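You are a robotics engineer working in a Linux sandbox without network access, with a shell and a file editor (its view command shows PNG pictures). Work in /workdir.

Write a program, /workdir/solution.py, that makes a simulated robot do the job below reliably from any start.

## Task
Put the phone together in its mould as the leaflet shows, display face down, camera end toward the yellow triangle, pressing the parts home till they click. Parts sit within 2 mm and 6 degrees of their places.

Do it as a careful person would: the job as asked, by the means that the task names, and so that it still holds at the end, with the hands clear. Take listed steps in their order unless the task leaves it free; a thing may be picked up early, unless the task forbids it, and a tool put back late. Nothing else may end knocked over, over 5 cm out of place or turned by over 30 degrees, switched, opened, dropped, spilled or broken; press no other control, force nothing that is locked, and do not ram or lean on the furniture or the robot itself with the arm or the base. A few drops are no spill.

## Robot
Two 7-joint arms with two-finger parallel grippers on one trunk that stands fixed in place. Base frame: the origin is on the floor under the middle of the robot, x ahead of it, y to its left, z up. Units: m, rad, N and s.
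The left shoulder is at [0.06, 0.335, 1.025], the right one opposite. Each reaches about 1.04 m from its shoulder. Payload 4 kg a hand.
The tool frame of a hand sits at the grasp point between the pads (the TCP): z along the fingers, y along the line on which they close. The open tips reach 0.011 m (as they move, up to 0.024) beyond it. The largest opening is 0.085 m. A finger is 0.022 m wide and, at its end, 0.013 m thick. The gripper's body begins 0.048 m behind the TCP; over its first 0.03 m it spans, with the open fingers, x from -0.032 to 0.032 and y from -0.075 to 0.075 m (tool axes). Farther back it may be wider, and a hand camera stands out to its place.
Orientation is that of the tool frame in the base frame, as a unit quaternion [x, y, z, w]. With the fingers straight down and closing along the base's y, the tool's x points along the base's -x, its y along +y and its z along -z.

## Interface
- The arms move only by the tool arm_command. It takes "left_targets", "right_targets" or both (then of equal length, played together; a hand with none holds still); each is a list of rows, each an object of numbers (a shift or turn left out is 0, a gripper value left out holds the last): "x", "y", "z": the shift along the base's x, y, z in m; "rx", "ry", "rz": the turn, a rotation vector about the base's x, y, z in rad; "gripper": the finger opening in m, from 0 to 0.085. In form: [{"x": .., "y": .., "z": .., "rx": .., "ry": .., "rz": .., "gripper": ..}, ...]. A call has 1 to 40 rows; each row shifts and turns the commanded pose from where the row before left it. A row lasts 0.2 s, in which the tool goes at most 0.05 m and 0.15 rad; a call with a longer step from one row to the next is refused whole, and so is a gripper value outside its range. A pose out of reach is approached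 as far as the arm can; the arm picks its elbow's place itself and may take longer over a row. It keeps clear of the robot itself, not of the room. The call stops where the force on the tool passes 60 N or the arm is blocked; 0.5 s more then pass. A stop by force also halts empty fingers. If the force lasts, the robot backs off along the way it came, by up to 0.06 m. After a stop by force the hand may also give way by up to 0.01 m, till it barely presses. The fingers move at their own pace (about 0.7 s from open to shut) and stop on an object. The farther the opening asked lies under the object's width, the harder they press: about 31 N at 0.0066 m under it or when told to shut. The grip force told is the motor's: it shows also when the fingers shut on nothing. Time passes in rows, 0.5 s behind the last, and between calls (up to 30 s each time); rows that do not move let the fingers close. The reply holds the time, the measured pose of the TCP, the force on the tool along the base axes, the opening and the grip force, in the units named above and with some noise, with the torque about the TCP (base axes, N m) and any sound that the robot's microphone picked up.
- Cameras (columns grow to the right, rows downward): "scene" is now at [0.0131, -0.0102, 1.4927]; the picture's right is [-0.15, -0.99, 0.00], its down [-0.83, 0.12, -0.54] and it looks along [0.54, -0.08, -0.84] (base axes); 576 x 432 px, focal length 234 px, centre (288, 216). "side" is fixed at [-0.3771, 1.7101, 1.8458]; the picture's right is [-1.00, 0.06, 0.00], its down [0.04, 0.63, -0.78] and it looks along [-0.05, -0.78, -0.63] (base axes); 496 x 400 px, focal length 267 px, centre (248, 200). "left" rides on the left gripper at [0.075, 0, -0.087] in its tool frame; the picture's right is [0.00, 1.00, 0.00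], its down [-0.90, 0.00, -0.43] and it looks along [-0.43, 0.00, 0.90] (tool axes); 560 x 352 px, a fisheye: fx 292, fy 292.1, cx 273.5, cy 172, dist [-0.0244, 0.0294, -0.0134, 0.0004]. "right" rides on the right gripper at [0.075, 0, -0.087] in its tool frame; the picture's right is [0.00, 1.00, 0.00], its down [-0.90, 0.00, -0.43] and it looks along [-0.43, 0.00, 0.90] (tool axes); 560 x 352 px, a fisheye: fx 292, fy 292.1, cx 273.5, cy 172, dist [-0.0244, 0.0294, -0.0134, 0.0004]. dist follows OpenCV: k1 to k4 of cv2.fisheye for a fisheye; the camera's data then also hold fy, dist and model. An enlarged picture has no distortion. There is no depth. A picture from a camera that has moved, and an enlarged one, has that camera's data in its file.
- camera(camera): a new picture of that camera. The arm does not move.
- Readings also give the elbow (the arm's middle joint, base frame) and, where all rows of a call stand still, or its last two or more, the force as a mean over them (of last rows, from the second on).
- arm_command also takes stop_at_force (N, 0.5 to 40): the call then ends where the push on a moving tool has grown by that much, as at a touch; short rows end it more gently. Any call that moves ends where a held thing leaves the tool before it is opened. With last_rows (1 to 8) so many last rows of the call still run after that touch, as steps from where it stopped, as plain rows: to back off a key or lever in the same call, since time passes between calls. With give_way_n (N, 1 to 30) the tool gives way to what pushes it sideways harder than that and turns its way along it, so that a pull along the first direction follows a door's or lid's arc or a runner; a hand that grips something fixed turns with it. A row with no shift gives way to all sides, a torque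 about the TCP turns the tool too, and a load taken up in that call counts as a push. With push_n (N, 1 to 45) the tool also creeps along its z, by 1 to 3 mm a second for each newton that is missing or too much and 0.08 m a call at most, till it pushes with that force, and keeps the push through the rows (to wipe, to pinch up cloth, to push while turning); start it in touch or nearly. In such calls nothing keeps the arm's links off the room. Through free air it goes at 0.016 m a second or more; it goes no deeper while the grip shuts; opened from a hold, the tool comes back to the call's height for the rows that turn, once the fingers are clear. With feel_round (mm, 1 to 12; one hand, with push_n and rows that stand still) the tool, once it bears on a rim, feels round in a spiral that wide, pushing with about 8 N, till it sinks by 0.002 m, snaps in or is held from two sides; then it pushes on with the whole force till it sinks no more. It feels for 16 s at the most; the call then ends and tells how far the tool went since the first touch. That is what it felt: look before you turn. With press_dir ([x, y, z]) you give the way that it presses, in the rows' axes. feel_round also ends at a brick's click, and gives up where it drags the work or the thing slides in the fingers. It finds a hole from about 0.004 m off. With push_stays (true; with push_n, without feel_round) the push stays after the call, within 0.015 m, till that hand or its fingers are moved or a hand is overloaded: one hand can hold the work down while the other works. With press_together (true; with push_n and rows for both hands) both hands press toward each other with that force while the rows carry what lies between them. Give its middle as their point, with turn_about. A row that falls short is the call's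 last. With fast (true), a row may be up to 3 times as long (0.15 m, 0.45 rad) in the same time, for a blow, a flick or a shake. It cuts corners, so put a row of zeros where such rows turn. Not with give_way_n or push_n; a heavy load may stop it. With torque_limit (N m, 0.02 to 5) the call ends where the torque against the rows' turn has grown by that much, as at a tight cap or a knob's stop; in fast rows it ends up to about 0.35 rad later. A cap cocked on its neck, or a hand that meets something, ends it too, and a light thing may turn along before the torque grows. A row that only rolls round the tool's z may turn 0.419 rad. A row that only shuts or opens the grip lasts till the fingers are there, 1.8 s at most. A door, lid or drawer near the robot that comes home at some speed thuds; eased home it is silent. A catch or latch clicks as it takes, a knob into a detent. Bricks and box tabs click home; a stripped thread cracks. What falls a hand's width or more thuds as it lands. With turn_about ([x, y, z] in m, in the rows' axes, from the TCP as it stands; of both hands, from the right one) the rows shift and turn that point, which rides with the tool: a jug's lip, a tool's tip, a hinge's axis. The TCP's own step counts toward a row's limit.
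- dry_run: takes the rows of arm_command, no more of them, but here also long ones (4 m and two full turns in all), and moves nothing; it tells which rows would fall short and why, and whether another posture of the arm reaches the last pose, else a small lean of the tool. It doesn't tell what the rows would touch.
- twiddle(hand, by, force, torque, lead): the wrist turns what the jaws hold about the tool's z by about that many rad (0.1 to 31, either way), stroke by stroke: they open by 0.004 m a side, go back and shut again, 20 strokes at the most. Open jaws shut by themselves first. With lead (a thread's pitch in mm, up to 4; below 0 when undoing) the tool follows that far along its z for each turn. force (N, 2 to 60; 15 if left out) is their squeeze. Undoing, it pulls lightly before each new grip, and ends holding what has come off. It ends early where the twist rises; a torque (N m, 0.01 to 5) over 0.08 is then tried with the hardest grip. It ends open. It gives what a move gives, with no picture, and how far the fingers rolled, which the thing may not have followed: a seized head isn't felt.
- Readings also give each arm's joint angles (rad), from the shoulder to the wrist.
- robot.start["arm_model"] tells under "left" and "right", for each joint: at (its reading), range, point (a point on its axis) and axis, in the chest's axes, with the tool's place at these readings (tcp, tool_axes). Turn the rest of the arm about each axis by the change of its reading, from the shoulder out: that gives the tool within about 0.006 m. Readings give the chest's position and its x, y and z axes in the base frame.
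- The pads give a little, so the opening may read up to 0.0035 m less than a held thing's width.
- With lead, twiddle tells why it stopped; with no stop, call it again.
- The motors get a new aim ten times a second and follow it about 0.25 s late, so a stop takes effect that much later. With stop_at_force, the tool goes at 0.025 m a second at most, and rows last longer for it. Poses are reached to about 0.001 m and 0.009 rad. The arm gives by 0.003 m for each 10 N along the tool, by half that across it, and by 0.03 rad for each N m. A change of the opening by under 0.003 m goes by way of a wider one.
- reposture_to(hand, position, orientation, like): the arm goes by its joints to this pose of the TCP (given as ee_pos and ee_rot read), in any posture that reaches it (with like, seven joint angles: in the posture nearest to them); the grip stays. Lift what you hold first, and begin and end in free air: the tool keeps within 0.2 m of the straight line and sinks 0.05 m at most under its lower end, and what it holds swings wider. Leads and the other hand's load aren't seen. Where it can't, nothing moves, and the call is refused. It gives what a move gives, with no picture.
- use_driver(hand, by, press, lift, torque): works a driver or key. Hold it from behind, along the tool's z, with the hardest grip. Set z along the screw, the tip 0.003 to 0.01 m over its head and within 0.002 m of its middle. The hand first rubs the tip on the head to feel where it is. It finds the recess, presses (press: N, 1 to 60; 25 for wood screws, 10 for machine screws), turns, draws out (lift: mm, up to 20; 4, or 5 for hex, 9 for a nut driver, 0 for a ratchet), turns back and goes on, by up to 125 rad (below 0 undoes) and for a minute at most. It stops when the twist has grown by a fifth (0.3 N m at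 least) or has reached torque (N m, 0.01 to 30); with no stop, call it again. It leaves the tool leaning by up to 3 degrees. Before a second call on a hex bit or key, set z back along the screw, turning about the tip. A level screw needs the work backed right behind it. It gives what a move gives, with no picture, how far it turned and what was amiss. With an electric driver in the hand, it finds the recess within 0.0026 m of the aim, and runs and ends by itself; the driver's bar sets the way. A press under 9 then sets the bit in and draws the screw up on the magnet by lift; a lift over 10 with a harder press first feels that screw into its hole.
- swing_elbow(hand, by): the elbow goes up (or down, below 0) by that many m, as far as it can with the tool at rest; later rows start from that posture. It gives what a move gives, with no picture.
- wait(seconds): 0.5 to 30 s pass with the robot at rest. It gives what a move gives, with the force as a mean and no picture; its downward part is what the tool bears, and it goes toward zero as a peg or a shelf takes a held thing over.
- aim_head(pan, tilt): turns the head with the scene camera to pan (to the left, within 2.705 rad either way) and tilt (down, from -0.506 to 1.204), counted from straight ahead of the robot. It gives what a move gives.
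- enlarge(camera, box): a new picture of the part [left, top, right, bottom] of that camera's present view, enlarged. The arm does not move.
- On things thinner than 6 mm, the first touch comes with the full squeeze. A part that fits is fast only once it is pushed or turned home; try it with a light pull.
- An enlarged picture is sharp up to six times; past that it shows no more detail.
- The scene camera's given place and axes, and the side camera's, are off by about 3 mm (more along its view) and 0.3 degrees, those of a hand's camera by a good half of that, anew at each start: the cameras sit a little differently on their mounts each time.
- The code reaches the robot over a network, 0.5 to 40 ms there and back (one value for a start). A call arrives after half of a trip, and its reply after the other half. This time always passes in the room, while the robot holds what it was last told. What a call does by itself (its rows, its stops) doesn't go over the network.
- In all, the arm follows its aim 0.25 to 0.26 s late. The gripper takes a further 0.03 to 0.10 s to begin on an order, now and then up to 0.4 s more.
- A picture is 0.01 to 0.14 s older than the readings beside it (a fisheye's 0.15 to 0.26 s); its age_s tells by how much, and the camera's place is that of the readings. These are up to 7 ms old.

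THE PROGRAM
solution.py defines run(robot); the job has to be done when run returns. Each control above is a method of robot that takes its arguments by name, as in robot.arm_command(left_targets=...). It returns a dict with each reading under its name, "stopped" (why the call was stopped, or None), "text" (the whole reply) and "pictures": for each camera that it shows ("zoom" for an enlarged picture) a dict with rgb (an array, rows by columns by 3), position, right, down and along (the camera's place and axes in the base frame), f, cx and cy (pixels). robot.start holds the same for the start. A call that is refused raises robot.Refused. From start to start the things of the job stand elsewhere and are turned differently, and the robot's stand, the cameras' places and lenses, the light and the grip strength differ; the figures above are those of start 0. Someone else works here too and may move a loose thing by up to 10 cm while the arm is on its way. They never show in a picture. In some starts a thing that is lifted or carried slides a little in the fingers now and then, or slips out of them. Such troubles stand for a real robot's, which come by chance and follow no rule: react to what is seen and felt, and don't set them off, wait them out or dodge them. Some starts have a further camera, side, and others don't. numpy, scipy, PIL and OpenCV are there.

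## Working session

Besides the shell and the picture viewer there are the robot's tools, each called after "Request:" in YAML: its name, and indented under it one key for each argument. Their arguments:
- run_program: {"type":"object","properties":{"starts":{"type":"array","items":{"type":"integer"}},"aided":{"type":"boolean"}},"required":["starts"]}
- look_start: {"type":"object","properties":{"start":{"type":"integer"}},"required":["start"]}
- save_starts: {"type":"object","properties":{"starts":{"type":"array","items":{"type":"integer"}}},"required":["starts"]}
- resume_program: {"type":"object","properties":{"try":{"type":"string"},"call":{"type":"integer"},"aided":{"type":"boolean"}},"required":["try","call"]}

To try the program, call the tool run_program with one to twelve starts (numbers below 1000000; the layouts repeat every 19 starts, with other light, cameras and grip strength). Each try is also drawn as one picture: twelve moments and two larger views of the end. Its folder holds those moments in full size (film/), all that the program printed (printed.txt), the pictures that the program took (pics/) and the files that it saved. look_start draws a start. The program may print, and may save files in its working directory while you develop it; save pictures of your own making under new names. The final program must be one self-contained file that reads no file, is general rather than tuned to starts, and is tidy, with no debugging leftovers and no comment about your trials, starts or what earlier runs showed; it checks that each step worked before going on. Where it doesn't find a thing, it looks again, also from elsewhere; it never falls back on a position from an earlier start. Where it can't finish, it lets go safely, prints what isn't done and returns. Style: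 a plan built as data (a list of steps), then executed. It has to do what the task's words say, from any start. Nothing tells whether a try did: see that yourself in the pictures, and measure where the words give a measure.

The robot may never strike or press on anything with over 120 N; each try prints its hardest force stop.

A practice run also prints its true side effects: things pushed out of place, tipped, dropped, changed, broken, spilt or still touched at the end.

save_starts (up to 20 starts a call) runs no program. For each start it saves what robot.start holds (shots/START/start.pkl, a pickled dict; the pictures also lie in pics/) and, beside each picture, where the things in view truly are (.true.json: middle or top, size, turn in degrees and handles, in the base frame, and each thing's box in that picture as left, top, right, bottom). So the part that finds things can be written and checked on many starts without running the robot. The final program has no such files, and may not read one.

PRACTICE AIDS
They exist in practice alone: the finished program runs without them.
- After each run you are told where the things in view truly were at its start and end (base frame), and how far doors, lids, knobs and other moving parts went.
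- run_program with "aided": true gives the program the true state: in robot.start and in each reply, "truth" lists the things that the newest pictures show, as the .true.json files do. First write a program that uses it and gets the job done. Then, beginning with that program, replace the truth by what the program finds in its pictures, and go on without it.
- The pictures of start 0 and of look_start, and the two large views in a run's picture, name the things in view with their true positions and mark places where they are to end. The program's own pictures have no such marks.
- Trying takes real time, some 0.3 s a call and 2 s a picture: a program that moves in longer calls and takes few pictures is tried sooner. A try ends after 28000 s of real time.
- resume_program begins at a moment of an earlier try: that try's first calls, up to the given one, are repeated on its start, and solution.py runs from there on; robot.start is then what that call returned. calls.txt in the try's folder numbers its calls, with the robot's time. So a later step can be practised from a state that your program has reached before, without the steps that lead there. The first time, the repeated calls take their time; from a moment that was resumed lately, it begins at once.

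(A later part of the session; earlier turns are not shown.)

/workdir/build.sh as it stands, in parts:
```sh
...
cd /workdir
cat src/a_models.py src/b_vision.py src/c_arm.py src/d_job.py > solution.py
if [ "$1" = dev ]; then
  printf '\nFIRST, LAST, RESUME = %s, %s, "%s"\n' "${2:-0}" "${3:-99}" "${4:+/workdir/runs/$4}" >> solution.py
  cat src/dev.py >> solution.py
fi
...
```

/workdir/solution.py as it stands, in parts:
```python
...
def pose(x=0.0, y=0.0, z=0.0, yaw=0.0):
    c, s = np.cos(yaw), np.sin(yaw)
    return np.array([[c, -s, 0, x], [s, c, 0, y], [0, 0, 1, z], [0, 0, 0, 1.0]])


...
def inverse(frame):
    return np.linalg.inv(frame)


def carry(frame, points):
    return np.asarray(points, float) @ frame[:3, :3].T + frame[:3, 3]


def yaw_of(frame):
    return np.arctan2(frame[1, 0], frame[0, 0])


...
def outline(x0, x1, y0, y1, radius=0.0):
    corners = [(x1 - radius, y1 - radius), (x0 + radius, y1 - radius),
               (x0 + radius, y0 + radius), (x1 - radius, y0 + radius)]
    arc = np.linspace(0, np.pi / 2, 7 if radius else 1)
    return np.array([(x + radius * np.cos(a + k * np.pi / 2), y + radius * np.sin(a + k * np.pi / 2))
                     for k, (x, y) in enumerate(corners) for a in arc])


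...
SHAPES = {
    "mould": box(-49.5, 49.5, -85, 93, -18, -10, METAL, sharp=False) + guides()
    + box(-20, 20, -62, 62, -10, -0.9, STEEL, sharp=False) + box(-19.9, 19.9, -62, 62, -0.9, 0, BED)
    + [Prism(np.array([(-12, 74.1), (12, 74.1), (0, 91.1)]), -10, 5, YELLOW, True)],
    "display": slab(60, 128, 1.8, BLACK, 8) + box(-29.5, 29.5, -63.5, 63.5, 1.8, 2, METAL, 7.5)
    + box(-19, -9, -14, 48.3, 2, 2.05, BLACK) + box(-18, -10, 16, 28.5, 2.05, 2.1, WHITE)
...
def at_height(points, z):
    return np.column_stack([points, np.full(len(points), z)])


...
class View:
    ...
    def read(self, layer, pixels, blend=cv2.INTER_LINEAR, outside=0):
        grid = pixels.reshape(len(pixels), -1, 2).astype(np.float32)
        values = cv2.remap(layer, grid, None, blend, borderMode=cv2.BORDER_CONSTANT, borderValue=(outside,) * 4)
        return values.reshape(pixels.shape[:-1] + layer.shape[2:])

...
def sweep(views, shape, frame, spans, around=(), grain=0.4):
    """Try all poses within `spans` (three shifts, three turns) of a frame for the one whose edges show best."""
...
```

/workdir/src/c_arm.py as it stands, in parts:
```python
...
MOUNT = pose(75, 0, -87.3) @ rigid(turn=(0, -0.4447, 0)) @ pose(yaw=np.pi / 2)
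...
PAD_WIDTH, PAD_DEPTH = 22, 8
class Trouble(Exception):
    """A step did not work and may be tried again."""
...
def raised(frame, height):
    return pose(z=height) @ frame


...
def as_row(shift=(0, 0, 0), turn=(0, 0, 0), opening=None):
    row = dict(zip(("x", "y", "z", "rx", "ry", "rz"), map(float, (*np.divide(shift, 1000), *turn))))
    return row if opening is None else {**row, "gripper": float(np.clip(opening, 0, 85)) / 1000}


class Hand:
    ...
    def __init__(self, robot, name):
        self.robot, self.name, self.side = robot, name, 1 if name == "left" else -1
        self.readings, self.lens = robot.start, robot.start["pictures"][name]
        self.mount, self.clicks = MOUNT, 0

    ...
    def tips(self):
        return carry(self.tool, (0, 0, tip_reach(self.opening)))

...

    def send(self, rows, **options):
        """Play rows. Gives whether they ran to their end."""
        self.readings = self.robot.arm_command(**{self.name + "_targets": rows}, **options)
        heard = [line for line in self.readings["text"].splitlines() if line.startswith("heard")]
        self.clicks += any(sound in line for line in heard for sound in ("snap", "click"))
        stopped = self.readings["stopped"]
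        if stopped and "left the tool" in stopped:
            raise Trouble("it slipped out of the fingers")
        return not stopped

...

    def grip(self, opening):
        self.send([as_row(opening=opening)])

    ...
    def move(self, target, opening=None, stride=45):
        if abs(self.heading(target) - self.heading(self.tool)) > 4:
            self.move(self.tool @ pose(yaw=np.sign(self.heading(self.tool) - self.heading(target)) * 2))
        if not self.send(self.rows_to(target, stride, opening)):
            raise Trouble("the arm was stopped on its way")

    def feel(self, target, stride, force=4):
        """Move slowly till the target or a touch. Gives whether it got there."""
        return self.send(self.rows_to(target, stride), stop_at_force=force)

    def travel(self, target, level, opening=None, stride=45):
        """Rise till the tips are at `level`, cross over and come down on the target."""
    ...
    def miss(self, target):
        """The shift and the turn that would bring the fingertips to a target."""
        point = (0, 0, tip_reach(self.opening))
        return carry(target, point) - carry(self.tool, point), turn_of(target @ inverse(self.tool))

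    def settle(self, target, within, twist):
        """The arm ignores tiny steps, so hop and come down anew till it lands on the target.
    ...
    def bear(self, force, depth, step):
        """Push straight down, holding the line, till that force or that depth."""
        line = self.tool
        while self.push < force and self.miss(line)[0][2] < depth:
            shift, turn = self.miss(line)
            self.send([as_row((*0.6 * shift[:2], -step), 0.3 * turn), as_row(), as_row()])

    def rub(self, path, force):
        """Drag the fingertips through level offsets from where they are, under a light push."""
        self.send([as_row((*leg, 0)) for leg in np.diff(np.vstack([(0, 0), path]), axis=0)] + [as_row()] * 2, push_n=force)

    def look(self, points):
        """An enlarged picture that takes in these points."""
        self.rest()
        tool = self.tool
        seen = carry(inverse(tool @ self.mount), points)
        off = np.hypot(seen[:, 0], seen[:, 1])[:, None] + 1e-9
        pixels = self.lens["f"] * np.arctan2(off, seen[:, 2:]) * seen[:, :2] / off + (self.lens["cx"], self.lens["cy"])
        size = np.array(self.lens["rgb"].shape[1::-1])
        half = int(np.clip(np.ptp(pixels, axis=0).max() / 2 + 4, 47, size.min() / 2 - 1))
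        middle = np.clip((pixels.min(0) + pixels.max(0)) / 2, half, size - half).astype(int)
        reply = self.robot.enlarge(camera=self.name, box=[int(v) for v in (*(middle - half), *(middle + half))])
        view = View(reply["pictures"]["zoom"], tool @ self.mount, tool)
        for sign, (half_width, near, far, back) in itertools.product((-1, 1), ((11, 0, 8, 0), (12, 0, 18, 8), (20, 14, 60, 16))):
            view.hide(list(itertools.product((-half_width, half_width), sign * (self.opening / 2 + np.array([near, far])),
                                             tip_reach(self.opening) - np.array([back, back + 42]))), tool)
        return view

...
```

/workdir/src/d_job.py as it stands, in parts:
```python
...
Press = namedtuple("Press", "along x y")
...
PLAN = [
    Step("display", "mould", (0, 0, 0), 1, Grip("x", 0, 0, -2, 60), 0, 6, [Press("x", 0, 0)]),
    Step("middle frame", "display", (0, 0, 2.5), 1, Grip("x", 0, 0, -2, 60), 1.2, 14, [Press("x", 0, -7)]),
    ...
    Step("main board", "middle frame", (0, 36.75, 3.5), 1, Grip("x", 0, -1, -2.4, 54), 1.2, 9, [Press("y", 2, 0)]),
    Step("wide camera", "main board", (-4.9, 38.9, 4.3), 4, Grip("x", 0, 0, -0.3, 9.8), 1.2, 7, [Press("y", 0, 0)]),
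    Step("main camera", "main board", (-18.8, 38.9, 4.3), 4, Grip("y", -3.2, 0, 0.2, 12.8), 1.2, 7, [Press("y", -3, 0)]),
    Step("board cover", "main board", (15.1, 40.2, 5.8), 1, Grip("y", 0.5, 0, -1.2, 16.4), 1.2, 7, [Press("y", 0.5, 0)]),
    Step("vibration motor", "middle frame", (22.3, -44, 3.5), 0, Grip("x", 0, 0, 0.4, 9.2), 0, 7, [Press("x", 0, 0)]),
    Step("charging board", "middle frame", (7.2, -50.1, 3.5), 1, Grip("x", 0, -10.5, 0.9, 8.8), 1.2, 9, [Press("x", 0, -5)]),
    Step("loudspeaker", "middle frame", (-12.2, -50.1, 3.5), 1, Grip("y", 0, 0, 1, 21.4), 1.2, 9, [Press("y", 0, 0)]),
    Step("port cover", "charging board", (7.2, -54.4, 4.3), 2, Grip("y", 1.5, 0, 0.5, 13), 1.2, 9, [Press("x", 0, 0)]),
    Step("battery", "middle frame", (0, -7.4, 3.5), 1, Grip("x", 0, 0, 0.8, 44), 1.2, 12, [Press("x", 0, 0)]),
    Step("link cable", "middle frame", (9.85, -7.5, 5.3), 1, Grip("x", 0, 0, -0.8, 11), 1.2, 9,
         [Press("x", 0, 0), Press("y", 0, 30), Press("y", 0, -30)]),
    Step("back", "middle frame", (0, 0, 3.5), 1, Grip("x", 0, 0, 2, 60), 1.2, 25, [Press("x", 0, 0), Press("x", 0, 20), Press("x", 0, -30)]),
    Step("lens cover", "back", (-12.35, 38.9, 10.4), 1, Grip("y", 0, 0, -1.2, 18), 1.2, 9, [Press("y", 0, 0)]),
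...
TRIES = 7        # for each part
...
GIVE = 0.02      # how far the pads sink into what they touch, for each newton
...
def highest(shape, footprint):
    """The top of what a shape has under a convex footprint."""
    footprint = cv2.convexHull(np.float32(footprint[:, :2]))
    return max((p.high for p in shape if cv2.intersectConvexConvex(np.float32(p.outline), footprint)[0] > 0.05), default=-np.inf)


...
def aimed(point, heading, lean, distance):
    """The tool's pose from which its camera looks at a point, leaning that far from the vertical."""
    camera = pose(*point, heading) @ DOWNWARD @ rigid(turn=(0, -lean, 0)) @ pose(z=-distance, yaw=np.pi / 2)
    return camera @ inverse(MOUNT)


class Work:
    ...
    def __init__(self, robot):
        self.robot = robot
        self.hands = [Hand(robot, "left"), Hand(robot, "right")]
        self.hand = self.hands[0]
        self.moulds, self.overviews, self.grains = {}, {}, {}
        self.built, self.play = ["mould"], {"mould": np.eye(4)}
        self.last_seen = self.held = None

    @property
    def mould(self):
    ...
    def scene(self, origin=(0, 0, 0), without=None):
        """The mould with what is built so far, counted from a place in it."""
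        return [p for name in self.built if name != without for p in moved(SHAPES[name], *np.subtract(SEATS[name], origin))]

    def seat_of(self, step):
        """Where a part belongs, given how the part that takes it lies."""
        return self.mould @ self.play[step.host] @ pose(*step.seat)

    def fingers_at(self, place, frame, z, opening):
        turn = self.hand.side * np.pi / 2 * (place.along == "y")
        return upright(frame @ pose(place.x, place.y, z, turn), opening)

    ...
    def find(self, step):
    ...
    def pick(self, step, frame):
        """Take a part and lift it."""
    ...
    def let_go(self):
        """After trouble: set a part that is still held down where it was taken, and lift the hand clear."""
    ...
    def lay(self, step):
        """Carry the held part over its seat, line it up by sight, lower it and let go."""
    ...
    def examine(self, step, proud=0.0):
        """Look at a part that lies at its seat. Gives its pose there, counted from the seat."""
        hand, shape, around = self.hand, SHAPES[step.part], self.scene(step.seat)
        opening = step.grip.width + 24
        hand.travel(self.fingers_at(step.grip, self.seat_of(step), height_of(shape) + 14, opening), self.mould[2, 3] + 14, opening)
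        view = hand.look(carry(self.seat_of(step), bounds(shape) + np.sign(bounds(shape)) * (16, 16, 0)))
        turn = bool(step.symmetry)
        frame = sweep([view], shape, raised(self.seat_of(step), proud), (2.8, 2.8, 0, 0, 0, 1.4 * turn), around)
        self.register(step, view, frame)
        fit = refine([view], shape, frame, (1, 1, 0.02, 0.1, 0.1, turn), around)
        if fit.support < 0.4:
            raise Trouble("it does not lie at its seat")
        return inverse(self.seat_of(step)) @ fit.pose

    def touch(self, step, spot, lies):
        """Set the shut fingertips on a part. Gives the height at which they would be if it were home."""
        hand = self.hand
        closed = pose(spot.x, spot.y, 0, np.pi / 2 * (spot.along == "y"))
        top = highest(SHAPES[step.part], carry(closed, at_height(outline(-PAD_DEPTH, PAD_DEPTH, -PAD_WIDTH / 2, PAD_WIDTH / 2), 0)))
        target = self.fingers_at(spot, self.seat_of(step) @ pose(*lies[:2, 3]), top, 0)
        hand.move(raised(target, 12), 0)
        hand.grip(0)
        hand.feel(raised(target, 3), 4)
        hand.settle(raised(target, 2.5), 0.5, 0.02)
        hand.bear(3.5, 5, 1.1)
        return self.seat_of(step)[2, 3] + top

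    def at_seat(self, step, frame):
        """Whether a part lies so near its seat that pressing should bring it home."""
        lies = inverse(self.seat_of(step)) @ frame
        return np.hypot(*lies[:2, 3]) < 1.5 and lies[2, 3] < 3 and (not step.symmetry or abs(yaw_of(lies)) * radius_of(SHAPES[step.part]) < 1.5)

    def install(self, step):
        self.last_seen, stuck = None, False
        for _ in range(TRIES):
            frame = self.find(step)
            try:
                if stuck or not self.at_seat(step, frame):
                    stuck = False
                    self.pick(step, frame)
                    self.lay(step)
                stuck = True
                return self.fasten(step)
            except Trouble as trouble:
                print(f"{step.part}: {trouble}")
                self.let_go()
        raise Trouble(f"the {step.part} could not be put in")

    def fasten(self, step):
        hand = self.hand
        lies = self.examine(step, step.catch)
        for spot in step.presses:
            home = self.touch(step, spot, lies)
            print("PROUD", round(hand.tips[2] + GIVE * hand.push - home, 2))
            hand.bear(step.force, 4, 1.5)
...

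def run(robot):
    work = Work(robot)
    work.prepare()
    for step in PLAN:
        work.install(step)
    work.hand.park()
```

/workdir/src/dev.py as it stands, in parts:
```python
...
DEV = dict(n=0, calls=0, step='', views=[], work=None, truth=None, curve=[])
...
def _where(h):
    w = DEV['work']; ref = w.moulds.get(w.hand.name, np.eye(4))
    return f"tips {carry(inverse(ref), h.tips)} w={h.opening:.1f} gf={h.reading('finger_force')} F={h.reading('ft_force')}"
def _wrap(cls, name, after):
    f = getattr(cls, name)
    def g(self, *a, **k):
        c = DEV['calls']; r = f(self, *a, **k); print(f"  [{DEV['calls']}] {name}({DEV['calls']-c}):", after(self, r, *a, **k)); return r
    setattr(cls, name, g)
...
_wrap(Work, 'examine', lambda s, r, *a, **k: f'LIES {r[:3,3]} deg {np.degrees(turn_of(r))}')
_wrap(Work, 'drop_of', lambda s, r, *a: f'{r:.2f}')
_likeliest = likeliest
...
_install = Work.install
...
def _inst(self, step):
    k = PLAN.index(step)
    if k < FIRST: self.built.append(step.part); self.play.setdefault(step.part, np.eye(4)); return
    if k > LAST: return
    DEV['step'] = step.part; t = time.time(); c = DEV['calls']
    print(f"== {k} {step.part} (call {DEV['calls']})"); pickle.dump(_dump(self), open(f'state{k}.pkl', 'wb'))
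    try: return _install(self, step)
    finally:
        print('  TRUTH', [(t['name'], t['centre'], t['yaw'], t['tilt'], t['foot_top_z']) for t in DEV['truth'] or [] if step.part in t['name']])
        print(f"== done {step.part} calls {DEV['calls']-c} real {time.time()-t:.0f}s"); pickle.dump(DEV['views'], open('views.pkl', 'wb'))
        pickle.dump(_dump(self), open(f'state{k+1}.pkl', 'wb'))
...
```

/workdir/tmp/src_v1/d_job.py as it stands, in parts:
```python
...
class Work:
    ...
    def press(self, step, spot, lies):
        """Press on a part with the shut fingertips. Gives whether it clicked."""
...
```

View /workdir/tmp/m.png

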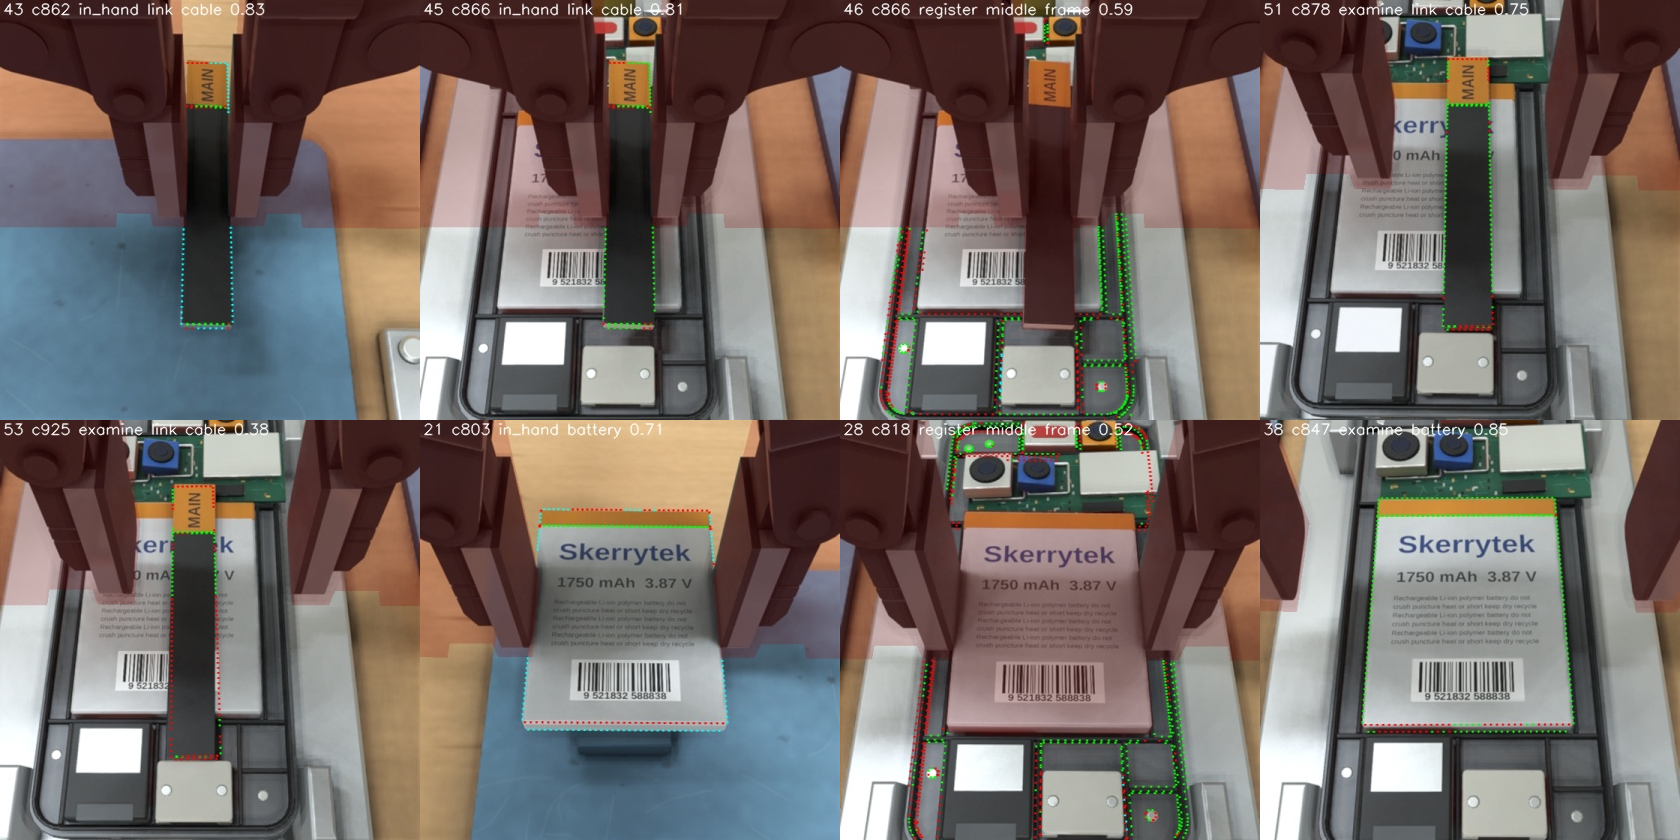

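```bash
cd /workdir
python3 - <<'E'
p='src/c_arm.py'; s=open(p).read()
s=s.replace("self.mount, self.clicks = MOUNT, 0","self.mount, self.clicks, self.pops = MOUNT, 0, 0")
a=s.index('    def send('); b=s.index('    def grip(')
s=s[:a]+'''    def note(self, readings):
        """Keep a reply and count the catches heard taking or letting go."""
        self.readings = readings
        heard = " ".join(line for line in readings["text"].splitlines() if line.startswith("heard"))
        self.clicks += heard.count("snap") + heard.count("click")
        self.pops += heard.count("pop")

    def send(self, rows, **options):
        """Play rows. Gives whether they ran to their end."""
        self.note(self.robot.arm_command(**{self.name + "_targets": rows}, **options))
        stopped = self.readings["stopped"]
        if stopped and "left the tool" in stopped:
            raise Trouble("it slipped out of the fingers")
        return not stopped

    def rest(self):
        self.note(self.robot.wait(seconds=0.5))

'''+s[b:]
a=s.index('    def rub('); b=s.index('    def look(')
s=s[:a]+'''    def slide(self, target, circle):
        """Drag what lies under the fingertips level with a target, then round a spiral of that radius."""
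        shift, turn = self.miss(target)
        count = int(min(2 + np.hypot(*shift[:2]) / 1.5 + abs(turn[2]) / 0.05, 14))
        rows = [as_row((*shift[:2] / count, 0), (0, 0, turn[2] / count))] * count
        if circle:
            sweep_angle = np.linspace(0, 1, 21)
            spiral = circle * np.sin(np.pi * sweep_angle) ** 0.5 * np.exp(5j * np.pi * sweep_angle)
            rows += [as_row((leg.real, leg.imag, 0)) for leg in np.diff(spiral)]
        self.send(rows + [as_row()] * 2, push_n=2.5)

'''+s[b:]
s=s.replace('''            sweep_angle = np.linspace(0, 1, 21)
            spiral = circle * np.sin(np.pi * sweep_angle) ** 0.5 * np.exp(5j * np.pi * sweep_angle)
''','''            phase = np.linspace(0, 1, 21)
            spiral = circle * (4 * phase * (1 - phase)) ** 0.5 * np.exp(5j * np.pi * phase)
''')
open(p,'w').write(s)

p='src/d_job.py'; s=open(p).read()
s=s.replace('(7.2, -50.1, 3.5)','(7.2, -50.1, 3.9)').replace('(-12.2, -50.1, 3.5)','(-12.2, -50.1, 3.9)').replace('(0, -7.4, 3.5)','(0, -7.4, 3.9)')
s=s.replace('(-4.9, 38.9, 4.3)','(-4.9, 38.9, 4.8)').replace('(-18.8, 38.9, 4.3)','(-18.8, 38.9, 4.6)').replace('(7.2, -54.4, 4.3)','(7.2, -54.4, 4.8)').replace('(9.85, -7.5, 5.3)','(9.85, -7.5, 5.8)')
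s=s.replace('''1.2, 12, [Press("x", 0, 0)]''','''1.2, 10, [Press("x", -5, 0)]''')
s=s.replace('''1.2, 9,
         [Press("x", 0, 0), Press("y", 0, 30), Press("y", 0, -30)])''','''1.2, 9, [Press("x", 0, 0)])''')
s=s.replace('''[Press("x", 0, 0), Press("x", 0, 20), Press("x", 0, -30)]''','''[Press("x", 0, 0)]''')
a=s.index('    def touch(self'); b=s.index('    def at_seat(')
s=s[:a]+'''    def press(self, step, lies, slide=False, circle=0):
        """Press a part with the shut fingertips, sliding it to its seat if told. Gives how proud it still stands."""
        hand, spot, seat = self.hand, step.presses[0], self.seat_of(step)
        pads = carry(pose(spot.x, spot.y, 0, np.pi / 2 * (spot.along == "y")),
                     at_height(outline(-PAD_DEPTH, PAD_DEPTH, -PAD_WIDTH / 2, PAD_WIDTH / 2), 0))
        top = max(highest(SHAPES[step.part], pads), highest(self.scene(step.seat), pads))
        target = self.fingers_at(spot, seat @ pose(*lies[:2, 3], 0, yaw_of(lies)), top, 0)
        hand.travel(raised(target, 12), seat[2, 3] + top + 12, 0)
        hand.grip(0)
        if hand.feel(raised(target, 3), 4, 3):
            hand.settle(raised(target, 2.8), 0.5, 0.02)
        if slide:
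            hand.bear(2, 6, 1.1)
            hand.slide(hand.tool @ inverse(target) @ self.fingers_at(spot, seat, top, 0), circle)
        hand.bear(step.force, 6, 1.3)
        hand.rest()
        proud = hand.tips[2] + GIVE * hand.push - seat[2, 3] - top
        hand.move(raised(hand.tool, 12), stride=3)
        return proud

    def fasten(self, step):
        """Press a part that lies at its seat home, till height, sight and sound agree that it is."""
        lies, hangs = self.examine(step, step.catch), False
        for attempt in range(4):
            shift, turn = np.hypot(*lies[:2, 3]), abs(yaw_of(lies))
            proud = self.press(step, lies, attempt or shift > 1 or turn > 0.05, 1.5 * hangs)
            hangs = proud > 0.65
            lies = self.examine(step, proud * hangs)
            clicked = self.hand.clicks > self.clicks_before or not step.catch or attempt == 3
            if clicked and not hangs and np.hypot(*lies[:2, 3]) < 1.3 and abs(yaw_of(lies)) < 0.075:
                return lies
        raise Trouble("it does not go home")

'''+s[b:]
a=s.index('    def install('); b=s.index('def run(')
s=s[:a]+'''    def install(self, step):
        self.last_seen, stuck = None, False
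        for _ in range(TRIES):
            frame = self.find(step)
            try:
                if stuck or not self.at_seat(step, frame):
                    stuck = False
                    self.pick(step, frame)
                    self.clicks_before = self.hand.clicks
                    self.lay(step)
                stuck = True
                lies = self.fasten(step)
                self.play[step.part] = inverse(self.mould) @ self.seat_of(step) @ pose(*lies[:2, 3], 0, yaw_of(lies)) @ inverse(pose(*step.seat))
                self.built.append(step.part)
                return
            except Trouble as trouble:
                print(f"{step.part}: {trouble}")
                self.let_go()
        raise Trouble(f"the {step.part} could not be put in")


'''+s[b:]
s=s.replace("self.last_seen = self.held = None\n","self.last_seen = self.held = None\n        self.clicks_before = 0\n")
s=s.replace("frame = sweep([view], shape, raised(self.seat_of(step), proud), (2.8, 2.8, 0, 0, 0, 1.4 * turn), around)","frame = sweep([view], shape, raised(self.seat_of(step), proud), (4, 4, 0, 0, 0, 2.1 * turn), around)")
open(p,'w').write(s)

p='src/dev.py'; s=open(p).read()
s=s.replace("_wrap(Work, 'drop_of'","_wrap(Work, 'press', lambda s, r, *a, **k: f'PROUD {r:.2f} {a[2:]}')\n_wrap(Hand, 'slide', lambda s, r, *a, **k: _where(s))\n_wrap(Work, 'drop_of'")
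s=s.replace("    try: return _install(self, step)\n","""    if step.part == 'back' and globals().get('SURVEY'):
        for hd, ln, y, d in ((0, .5, 35, 150), (1, .6, 38, 150), (-0.5, .8, 38, 160), (2, .6, 38, 160), (0, .5, -45, 150), (1, .6, -45, 150), (-0.5, .8, -45, 160), (2, .6, -45, 160)):
            h = self.hand; h.travel(aimed(carry(self.mould, (0, y, 5)), yaw_of(self.mould) + hd * h.side * np.pi / 2, ln, d), self.level + 10, 85)
            h.look(carry(self.mould, outline(-32, 32, y - 28, y + 28) @ np.eye(2, 3) + (0, 0, 5))); print('  SURVEY', DEV['calls'])
    try: return _install(self, step)
""")
open(p,'w').write(s)
E
./build.sh dev 0 99 016_start0; echo "SURVEY=1" >> solution.py
```

```text
1223 solution.py
```

Request:
resume_program:
  try: "016_start0"
  call: 89

```text
start 0: the program ran to its end; ended at 712 s after 485 calls; force stops 0; side effects: none; picture: runs/028_start0/film.png
truly, at the start (base frame, m): cleaned display middle [0.438, 0.174, 0.754], turned -89.0 degrees; earpiece middle [0.421, -0.223, 0.755], turned -89.0 degrees; selfie camera middle [0.469, -0.222, 0.755], turned -89.0 degrees; vibration motor middle [0.517, -0.221, 0.755], turned -89.0 degrees; middle frame middle [0.439, 0.084, 0.755], turned -89.0 degrees; main board middle [0.548, 0.175, 0.754], turned -89.0 degrees; board cover middle [0.549, 0.085, 0.754], turned -89.0 degrees; small battery middle [0.622, 0.176, 0.755], turned -89.0 degrees; link cable middle [0.623, 0.086, 0.755], turned -89.0 degrees; phone back middle [0.463, -0.132, 0.756], turned -89.0 degrees; charging board middle [0.583, -0.116, 0.755], turned -89.0 degrees; main camera middle [0.584, -0.174, 0.755], turned -89.0 degrees; wide camera middle [0.585, -0.232, 0.755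], turned -89.0 degrees; loudspeaker middle [0.647, -0.115, 0.755], turned -89.0 degrees; port cover middle [0.648, -0.173, 0.755], turned -89.0 degrees; lens cover middle [0.649, -0.231, 0.754], turned -89.0 degrees
truly, at the end (base frame, m): cleaned display middle [0.505, -0.015, 0.759], turned -90.0 degrees; earpiece middle [0.421, -0.223, 0.755], turned -89.0 degrees; selfie camera middle [0.56, -0.03, 0.765], turned -90.0 degrees; vibration motor middle [0.517, -0.221, 0.755], turned -89.0 degrees; middle frame middle [0.505, -0.015, 0.762], turned -90.0 degrees; main board middle [0.548, 0.175, 0.754], turned -89.0 degrees; board cover middle [0.549, 0.085, 0.754], turned -89.0 degrees; small battery middle [0.622, 0.176, 0.755], turned -89.0 degrees; link cable middle [0.623, 0.086, 0.755], turned -89.0 degrees; phone back middle [0.463, -0.132, 0.756], turned -89.0 degrees; charging board middle [0.583, -0.116, 0.755], turned -89.0 degrees; main camera middle [0.584, -0.174, 0.755], turned -89.0 degrees; wide camera middle [0.585, -0.232, 0.755], turned -89.0 degrees; loudspeaker middle [0.647, -0.115, 0.755], turned -89.0 degrees; port cover middle [0.648, -0.173, 0.755], turned -89.0 degrees; lens cover middle [0.649, -0.231, 0.754], turned -89.0 degrees
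selfie camera: it does not go home
selfie camera: it does not go home
selfie camera: the fingers met something on the way down
selfie camera: the fingers met something on the way down
selfie camera: the fingers met something on the way down
selfie camera: the fingers met something on the way down
selfie camera: the fingers met something on the way down
Traceback (most recent call last):
<run_path>.Trouble: the selfie camera could not be put in
== done selfie camera calls 349 real 663s
```

```bash
cd /workdir && wc -l src/*.py && cat build.sh && ls runs | tail -20
```

```text
  177 src/a_models.py
  253 src/b_vision.py
  190 src/c_arm.py
  476 src/d_job.py
  125 src/dev.py
 1221 total
#!/bin/bash
# build.sh final | build.sh dev [first last resume_dir]
cd /workdir
cat src/a_models.py src/b_vision.py src/c_arm.py src/d_job.py > solution.py
if [ "$1" = dev ]; then
  printf '\nFIRST, LAST, RESUME = %s, %s, "%s"\n' "${2:-0}" "${3:-99}" "${4:+/workdir/runs/$4}" >> solution.py
  cat src/dev.py >> solution.py
fi
python3 -c "import ast;ast.parse(open('solution.py').read())" && wc -l solution.py
009_start0
010_start0
011_start0
012_start0
013_start0
014_start0
015_start0
016_start0
017_start0
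018_start0
019_start0
020_start0
021_start0
022_start0
023_start0
024_start0
025_start0
026_start0
027_start0
028_start0
```

```bash
cd /workdir && cat src/a_models.py
```

```text
"""Assemble the phone in its mould, following the leaflet.

Lengths are millimetres and poses are 4 x 4 matrices; metres appear only in the calls to the robot.
A part's own frame has its origin in the middle of its underside and y toward the phone's camera end.
The mould's frame has its origin on the middle of the red bed and y toward the yellow triangle.
"""
import itertools
from collections import namedtuple

import cv2
import numpy as np
from scipy.optimize import least_squares
from scipy.spatial.transform import Rotation

# ------------------------------------------------------------------ poses


def pose(x=0.0, y=0.0, z=0.0, yaw=0.0):
    c, s = np.cos(yaw), np.sin(yaw)
    return np.array([[c, -s, 0, x], [s, c, 0, y], [0, 0, 1, z], [0, 0, 0, 1.0]])


def rigid(shift=(0, 0, 0), turn=(0, 0, 0)):
    result = pose(*shift)
    result[:3, :3] = cv2.Rodrigues(np.array(turn, float))[0]
    return result


def inverse(frame):
    return np.linalg.inv(frame)


def carry(frame, points):
    return np.asarray(points, float) @ frame[:3, :3].T + frame[:3, 3]


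def yaw_of(frame):
    return np.arctan2(frame[1, 0], frame[0, 0])


def turn_of(frame):
    return Rotation.from_matrix(frame[:3, :3]).as_rotvec()


def tilt_of(frame):
    return np.arccos(np.clip(frame[2, 2], -1, 1))


def wrap(angle, period=2 * np.pi):
    return (angle + period / 2) % period - period / 2


def levelled(frame):
    return pose(*frame[:3, 3], yaw_of(frame))


# ------------------------------------------------------------------ what the things look like

METAL, STEEL, FLOOR, RIM = (170, 170, 165), (140, 142, 142), (98, 100, 104), (70, 72, 76)
BLACK, CHARCOAL, GLASS, WHITE = (36, 36, 37), (78, 82, 88), (34, 38, 62), (205, 210, 215)
ORANGE, COPPER, GOLD, YELLOW = (205, 132, 38), (175, 112, 58), (170, 138, 52), (225, 190, 38)
RED, BED, BLUE, NAVY = (170, 52, 48), (165, 62, 58), (40, 78, 150), (36, 72, 125)
GREEN, TEAL, SHADE, PRINT = (42, 102, 70), (48, 106, 106), (16, 32, 40), (140, 145, 165)
MAT, WOOD = (92, 132, 162), (185, 146, 100)
MIRROR = (165, 165, 160)     # bare metal, which may look lighter or darker than what lies beside it

Prism = namedtuple("Prism", "outline low high colour sharp")


def outline(x0, x1, y0, y1, radius=0.0):
    corners = [(x1 - radius, y1 - radius), (x0 + radius, y1 - radius),
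               (x0 + radius, y0 + radius), (x1 - radius, y0 + radius)]
    arc = np.linspace(0, np.pi / 2, 7 if radius else 1)
    return np.array([(x + radius * np.cos(a + k * np.pi / 2), y + radius * np.sin(a + k * np.pi / 2))
                     for k, (x, y) in enumerate(corners) for a in arc])


def box(x0, x1, y0, y1, low, high, colour, radius=0.0, sharp=True):
    """A block with rounded corners; sharp is false for a blur of print that has no edge to measure."""
    return [Prism(outline(x0, x1, y0, y1, radius), low, high, colour, sharp)]


def slab(width, length, high, colour, radius=0.0):
    return box(-width / 2, width / 2, -length / 2, length / 2, 0, high, colour, radius)


def disc(x, y, radius, low, high, colour):
    arc = np.linspace(0, 2 * np.pi, 24, endpoint=False)
    return [Prism(np.column_stack([x + radius * np.cos(arc), y + radius * np.sin(arc)]), low, high, colour, True)]


def fence(x, y, width, length, wall, low, high, colour, radius):
    outer, inner = (outline(x - width / 2 + d, x + width / 2 - d, y - length / 2 + d, y + length / 2 - d, radius - d)
                    for d in (0, wall))
    return [Prism(np.array([outer[k - 1], outer[k], inner[k], inner[k - 1]]), low, high, colour, True)
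            for k in range(len(outer))]


def camera_module(side, high, colour, barrel, lens):
    return (slab(side, side, high, colour) + disc(0, 0, barrel, high, high + 0.9, BLACK)
            + disc(0, 0, lens, high + 0.9, high + 1, GLASS))


def moved(shape, x, y, z):
    return [p._replace(outline=p.outline + (x, y), low=p.low + z, high=p.high + z) for p in shape]


def ribs(*lines):
    return [p for line in lines for p in box(*line, 1, 2.4, BLACK)]


def screws(radius, low, high, *places):
    return [p for x, y in places for p in disc(x, y, radius, low, high, METAL)]


def guides():
    return [p for sx, sy in itertools.product((-1, 1), repeat=2) for x, y in (((31, 37.5), (48.5, 64.5)),
                                                                             ((14.5, 37.5), (65, 71.5)))
            for p in box(*sorted(np.multiply(x, sx)), *sorted(np.multiply(y, sy)), -10, 5, STEEL, sharp=False)]


SHAPES = {
    "mould": box(-49.5, 49.5, -85, 93, -18, -10, METAL, sharp=False) + guides()
    + box(-20, 20, -62, 62, -10, -0.9, STEEL, sharp=False) + box(-19.9, 19.9, -62, 62, -0.9, 0, BED)
    + [Prism(np.array([(-12, 74.1), (12, 74.1), (0, 91.1)]), -10, 5, YELLOW, True)],
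    "display": slab(60, 128, 1.8, BLACK, 8) + box(-29.5, 29.5, -63.5, 63.5, 1.8, 2, METAL, 7.5)
    + box(-19, -9, -14, 48.3, 2, 2.05, BLACK) + box(-18, -10, 16, 28.5, 2.05, 2.1, WHITE)
    + box(-19, -9, -22, -14, 2, 2.1, ORANGE) + box(-22, 12.4, 48.3, 61.3, 2, 2.1, ORANGE)
    + box(-5.7, 10.3, 50, 55.5, 2.1, 2.15, TEAL),
    "middle frame": slab(60, 128, 0.99, RIM, 8) + box(-27.5, 27.5, -61.5, 61.5, 0.99, 1, FLOOR, 5.5)
    + box(-17, 17, -30, 15, 1, 1.05, COPPER) + fence(0, 0, 57.4, 125.4, 1.2, 1, 3, BLACK, 6.7)
    + ribs((-27.5, 27.5, 49.5, 50.5), (-27.5, 27.5, 23, 24), (-27.5, 27.5, -38.8, -37.8),
           (-9, -8, 50.5, 61.5), (8, 9, 50.5, 61.5), (20, 21, 50.5, 61.5),
           (-23.5, -22.5, -37.8, 23), (22.5, 23.5, -37.8, 23), (17.1, 27.5, -50.2, -49.2),
           (-22.7, -21.7, -61.5, -38.8), (-2.7, -1.7, -61.5, -38.8), (16.1, 17.1, -61.5, -38.8))
    + screws(1.1, 1, 1.3, (-24, 54), (-18, 56), (-25, -46), (21.5, -55)),
    "earpiece": slab(15, 10, 4, METAL) + box(-5.5, 5.5, -2.5, 2.5, 4, 4.15, RED, 2),
    "selfie camera": camera_module(10, 3.5, ORANGE, 3.8, 2),
    "main board": slab(54, 24.6, 0.8, GREEN) + box(4.1, 26.1, -4.4, 11.3, 0.8, 2.3, METAL)
    + fence(-18.8, 2.2, 15.2, 15.2, 0.7, 0.8, 1.9, METAL, 1) + fence(-4.9, 2.2, 12.2, 12.2, 0.7, 0.8, 1.9, METAL, 1)
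    + box(4.4, 15.4, -10.9, -6.9, 0.8, 1.7, BLACK),
    "board cover": slab(23, 16.4, 2.4, BLACK, 1.3) + box(-10.6, 0, -7.3, 7.3, 2.4, 2.6, METAL)
    + screws(1.1, 2.4, 2.8, (8.5, -5.2), (8.5, 5.2)),
    "wide camera": camera_module(9.8, 3, BLUE, 3.75, 1.9),
    "main camera": camera_module(12.8, 3.5, METAL, 4.9, 2.6),
    "vibration motor": disc(0, 0, 4.6, 0, 3.9, GOLD) + disc(0, 0, 3, 3.9, 4.2, BLACK),
    "charging board": slab(16.8, 21.5, 0.8, NAVY) + box(-2.9, 8.1, 5.3, 9.3, 0.8, 1.8, BLACK)
    + box(-4.4, 4.4, -10.9, -3.8, 0.8, 3.6, METAL, 0.8),
    "loudspeaker": slab(18, 21.4, 4.5, BLACK) + box(-7, 7, -0.9, 9, 4.5, 4.7, METAL)
    + box(-6, 6, -10.75, -7.5, 4.5, 4.6, CHARCOAL),
    "port cover": box(-8.2, -5.2, -6.5, 6.5, 0, 3.2, MIRROR) + box(5.2, 8.2, -6.5, 6.5, 0, 3.2, MIRROR)
    + box(-8.2, 8.2, -6.5, 6.5, 3.2, 4.1, MIRROR, 1) + screws(1.2, 4.1, 4.3, (-6, 0), (6, 0)),
    "battery": box(-22, 22, -30, 24.5, 0, 4.4, WHITE) + box(-22, 22, 24.5, 30, 0, 4.5, ORANGE)
    + box(-16, 16, 13, 18, 4.4, 4.45, PRINT, sharp=False) + box(-10.5, 10.5, -24, -15.5, 4.4, 4.45, STEEL, sharp=False),
    "link cable": box(-5.2, 5.2, -37.4, -33.4, 0, 2.9, METAL) + box(-5.2, 5.2, 33.4, 37.4, 0, 2.9, METAL)
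    + box(-5.5, 5.5, -37.5, 22.3, 2.9, 3.4, BLACK) + box(-5.5, 5.5, 22.3, 37.6, 2.9, 3.4, ORANGE),
    "back": slab(60, 128, 6.9, TEAL, 8) + box(-25.6, 1.3, 32, 45.8, 6.9, 6.95, SHADE),
    "lens cover": slab(31, 18, 2.4, BLACK, 4.5) + disc(-6.4, 0, 6, 2.4, 2.7, METAL) + disc(-6.4, 0, 5, 2.7, 2.8, GLASS)
    + disc(7.4, 0, 4, 2.4, 2.7, METAL) + disc(7.4, 0, 3, 2.7, 2.8, GLASS),
}


def bounds(shape):
    """The eight corners of the box round a shape."""
    points = np.vstack([p.outline for p in shape])
    (x0, y0), (x1, y1) = points.min(0), points.max(0)
    return np.array(list(itertools.product((x0, x1), (y0, y1), (min(p.low for p in shape), max(p.high for p in shape)))))


def radius_of(shape):
    return np.hypot(*bounds(shape)[:, :2].T).max()


def height_of(shape):
    return max(p.high for p in shape)
```

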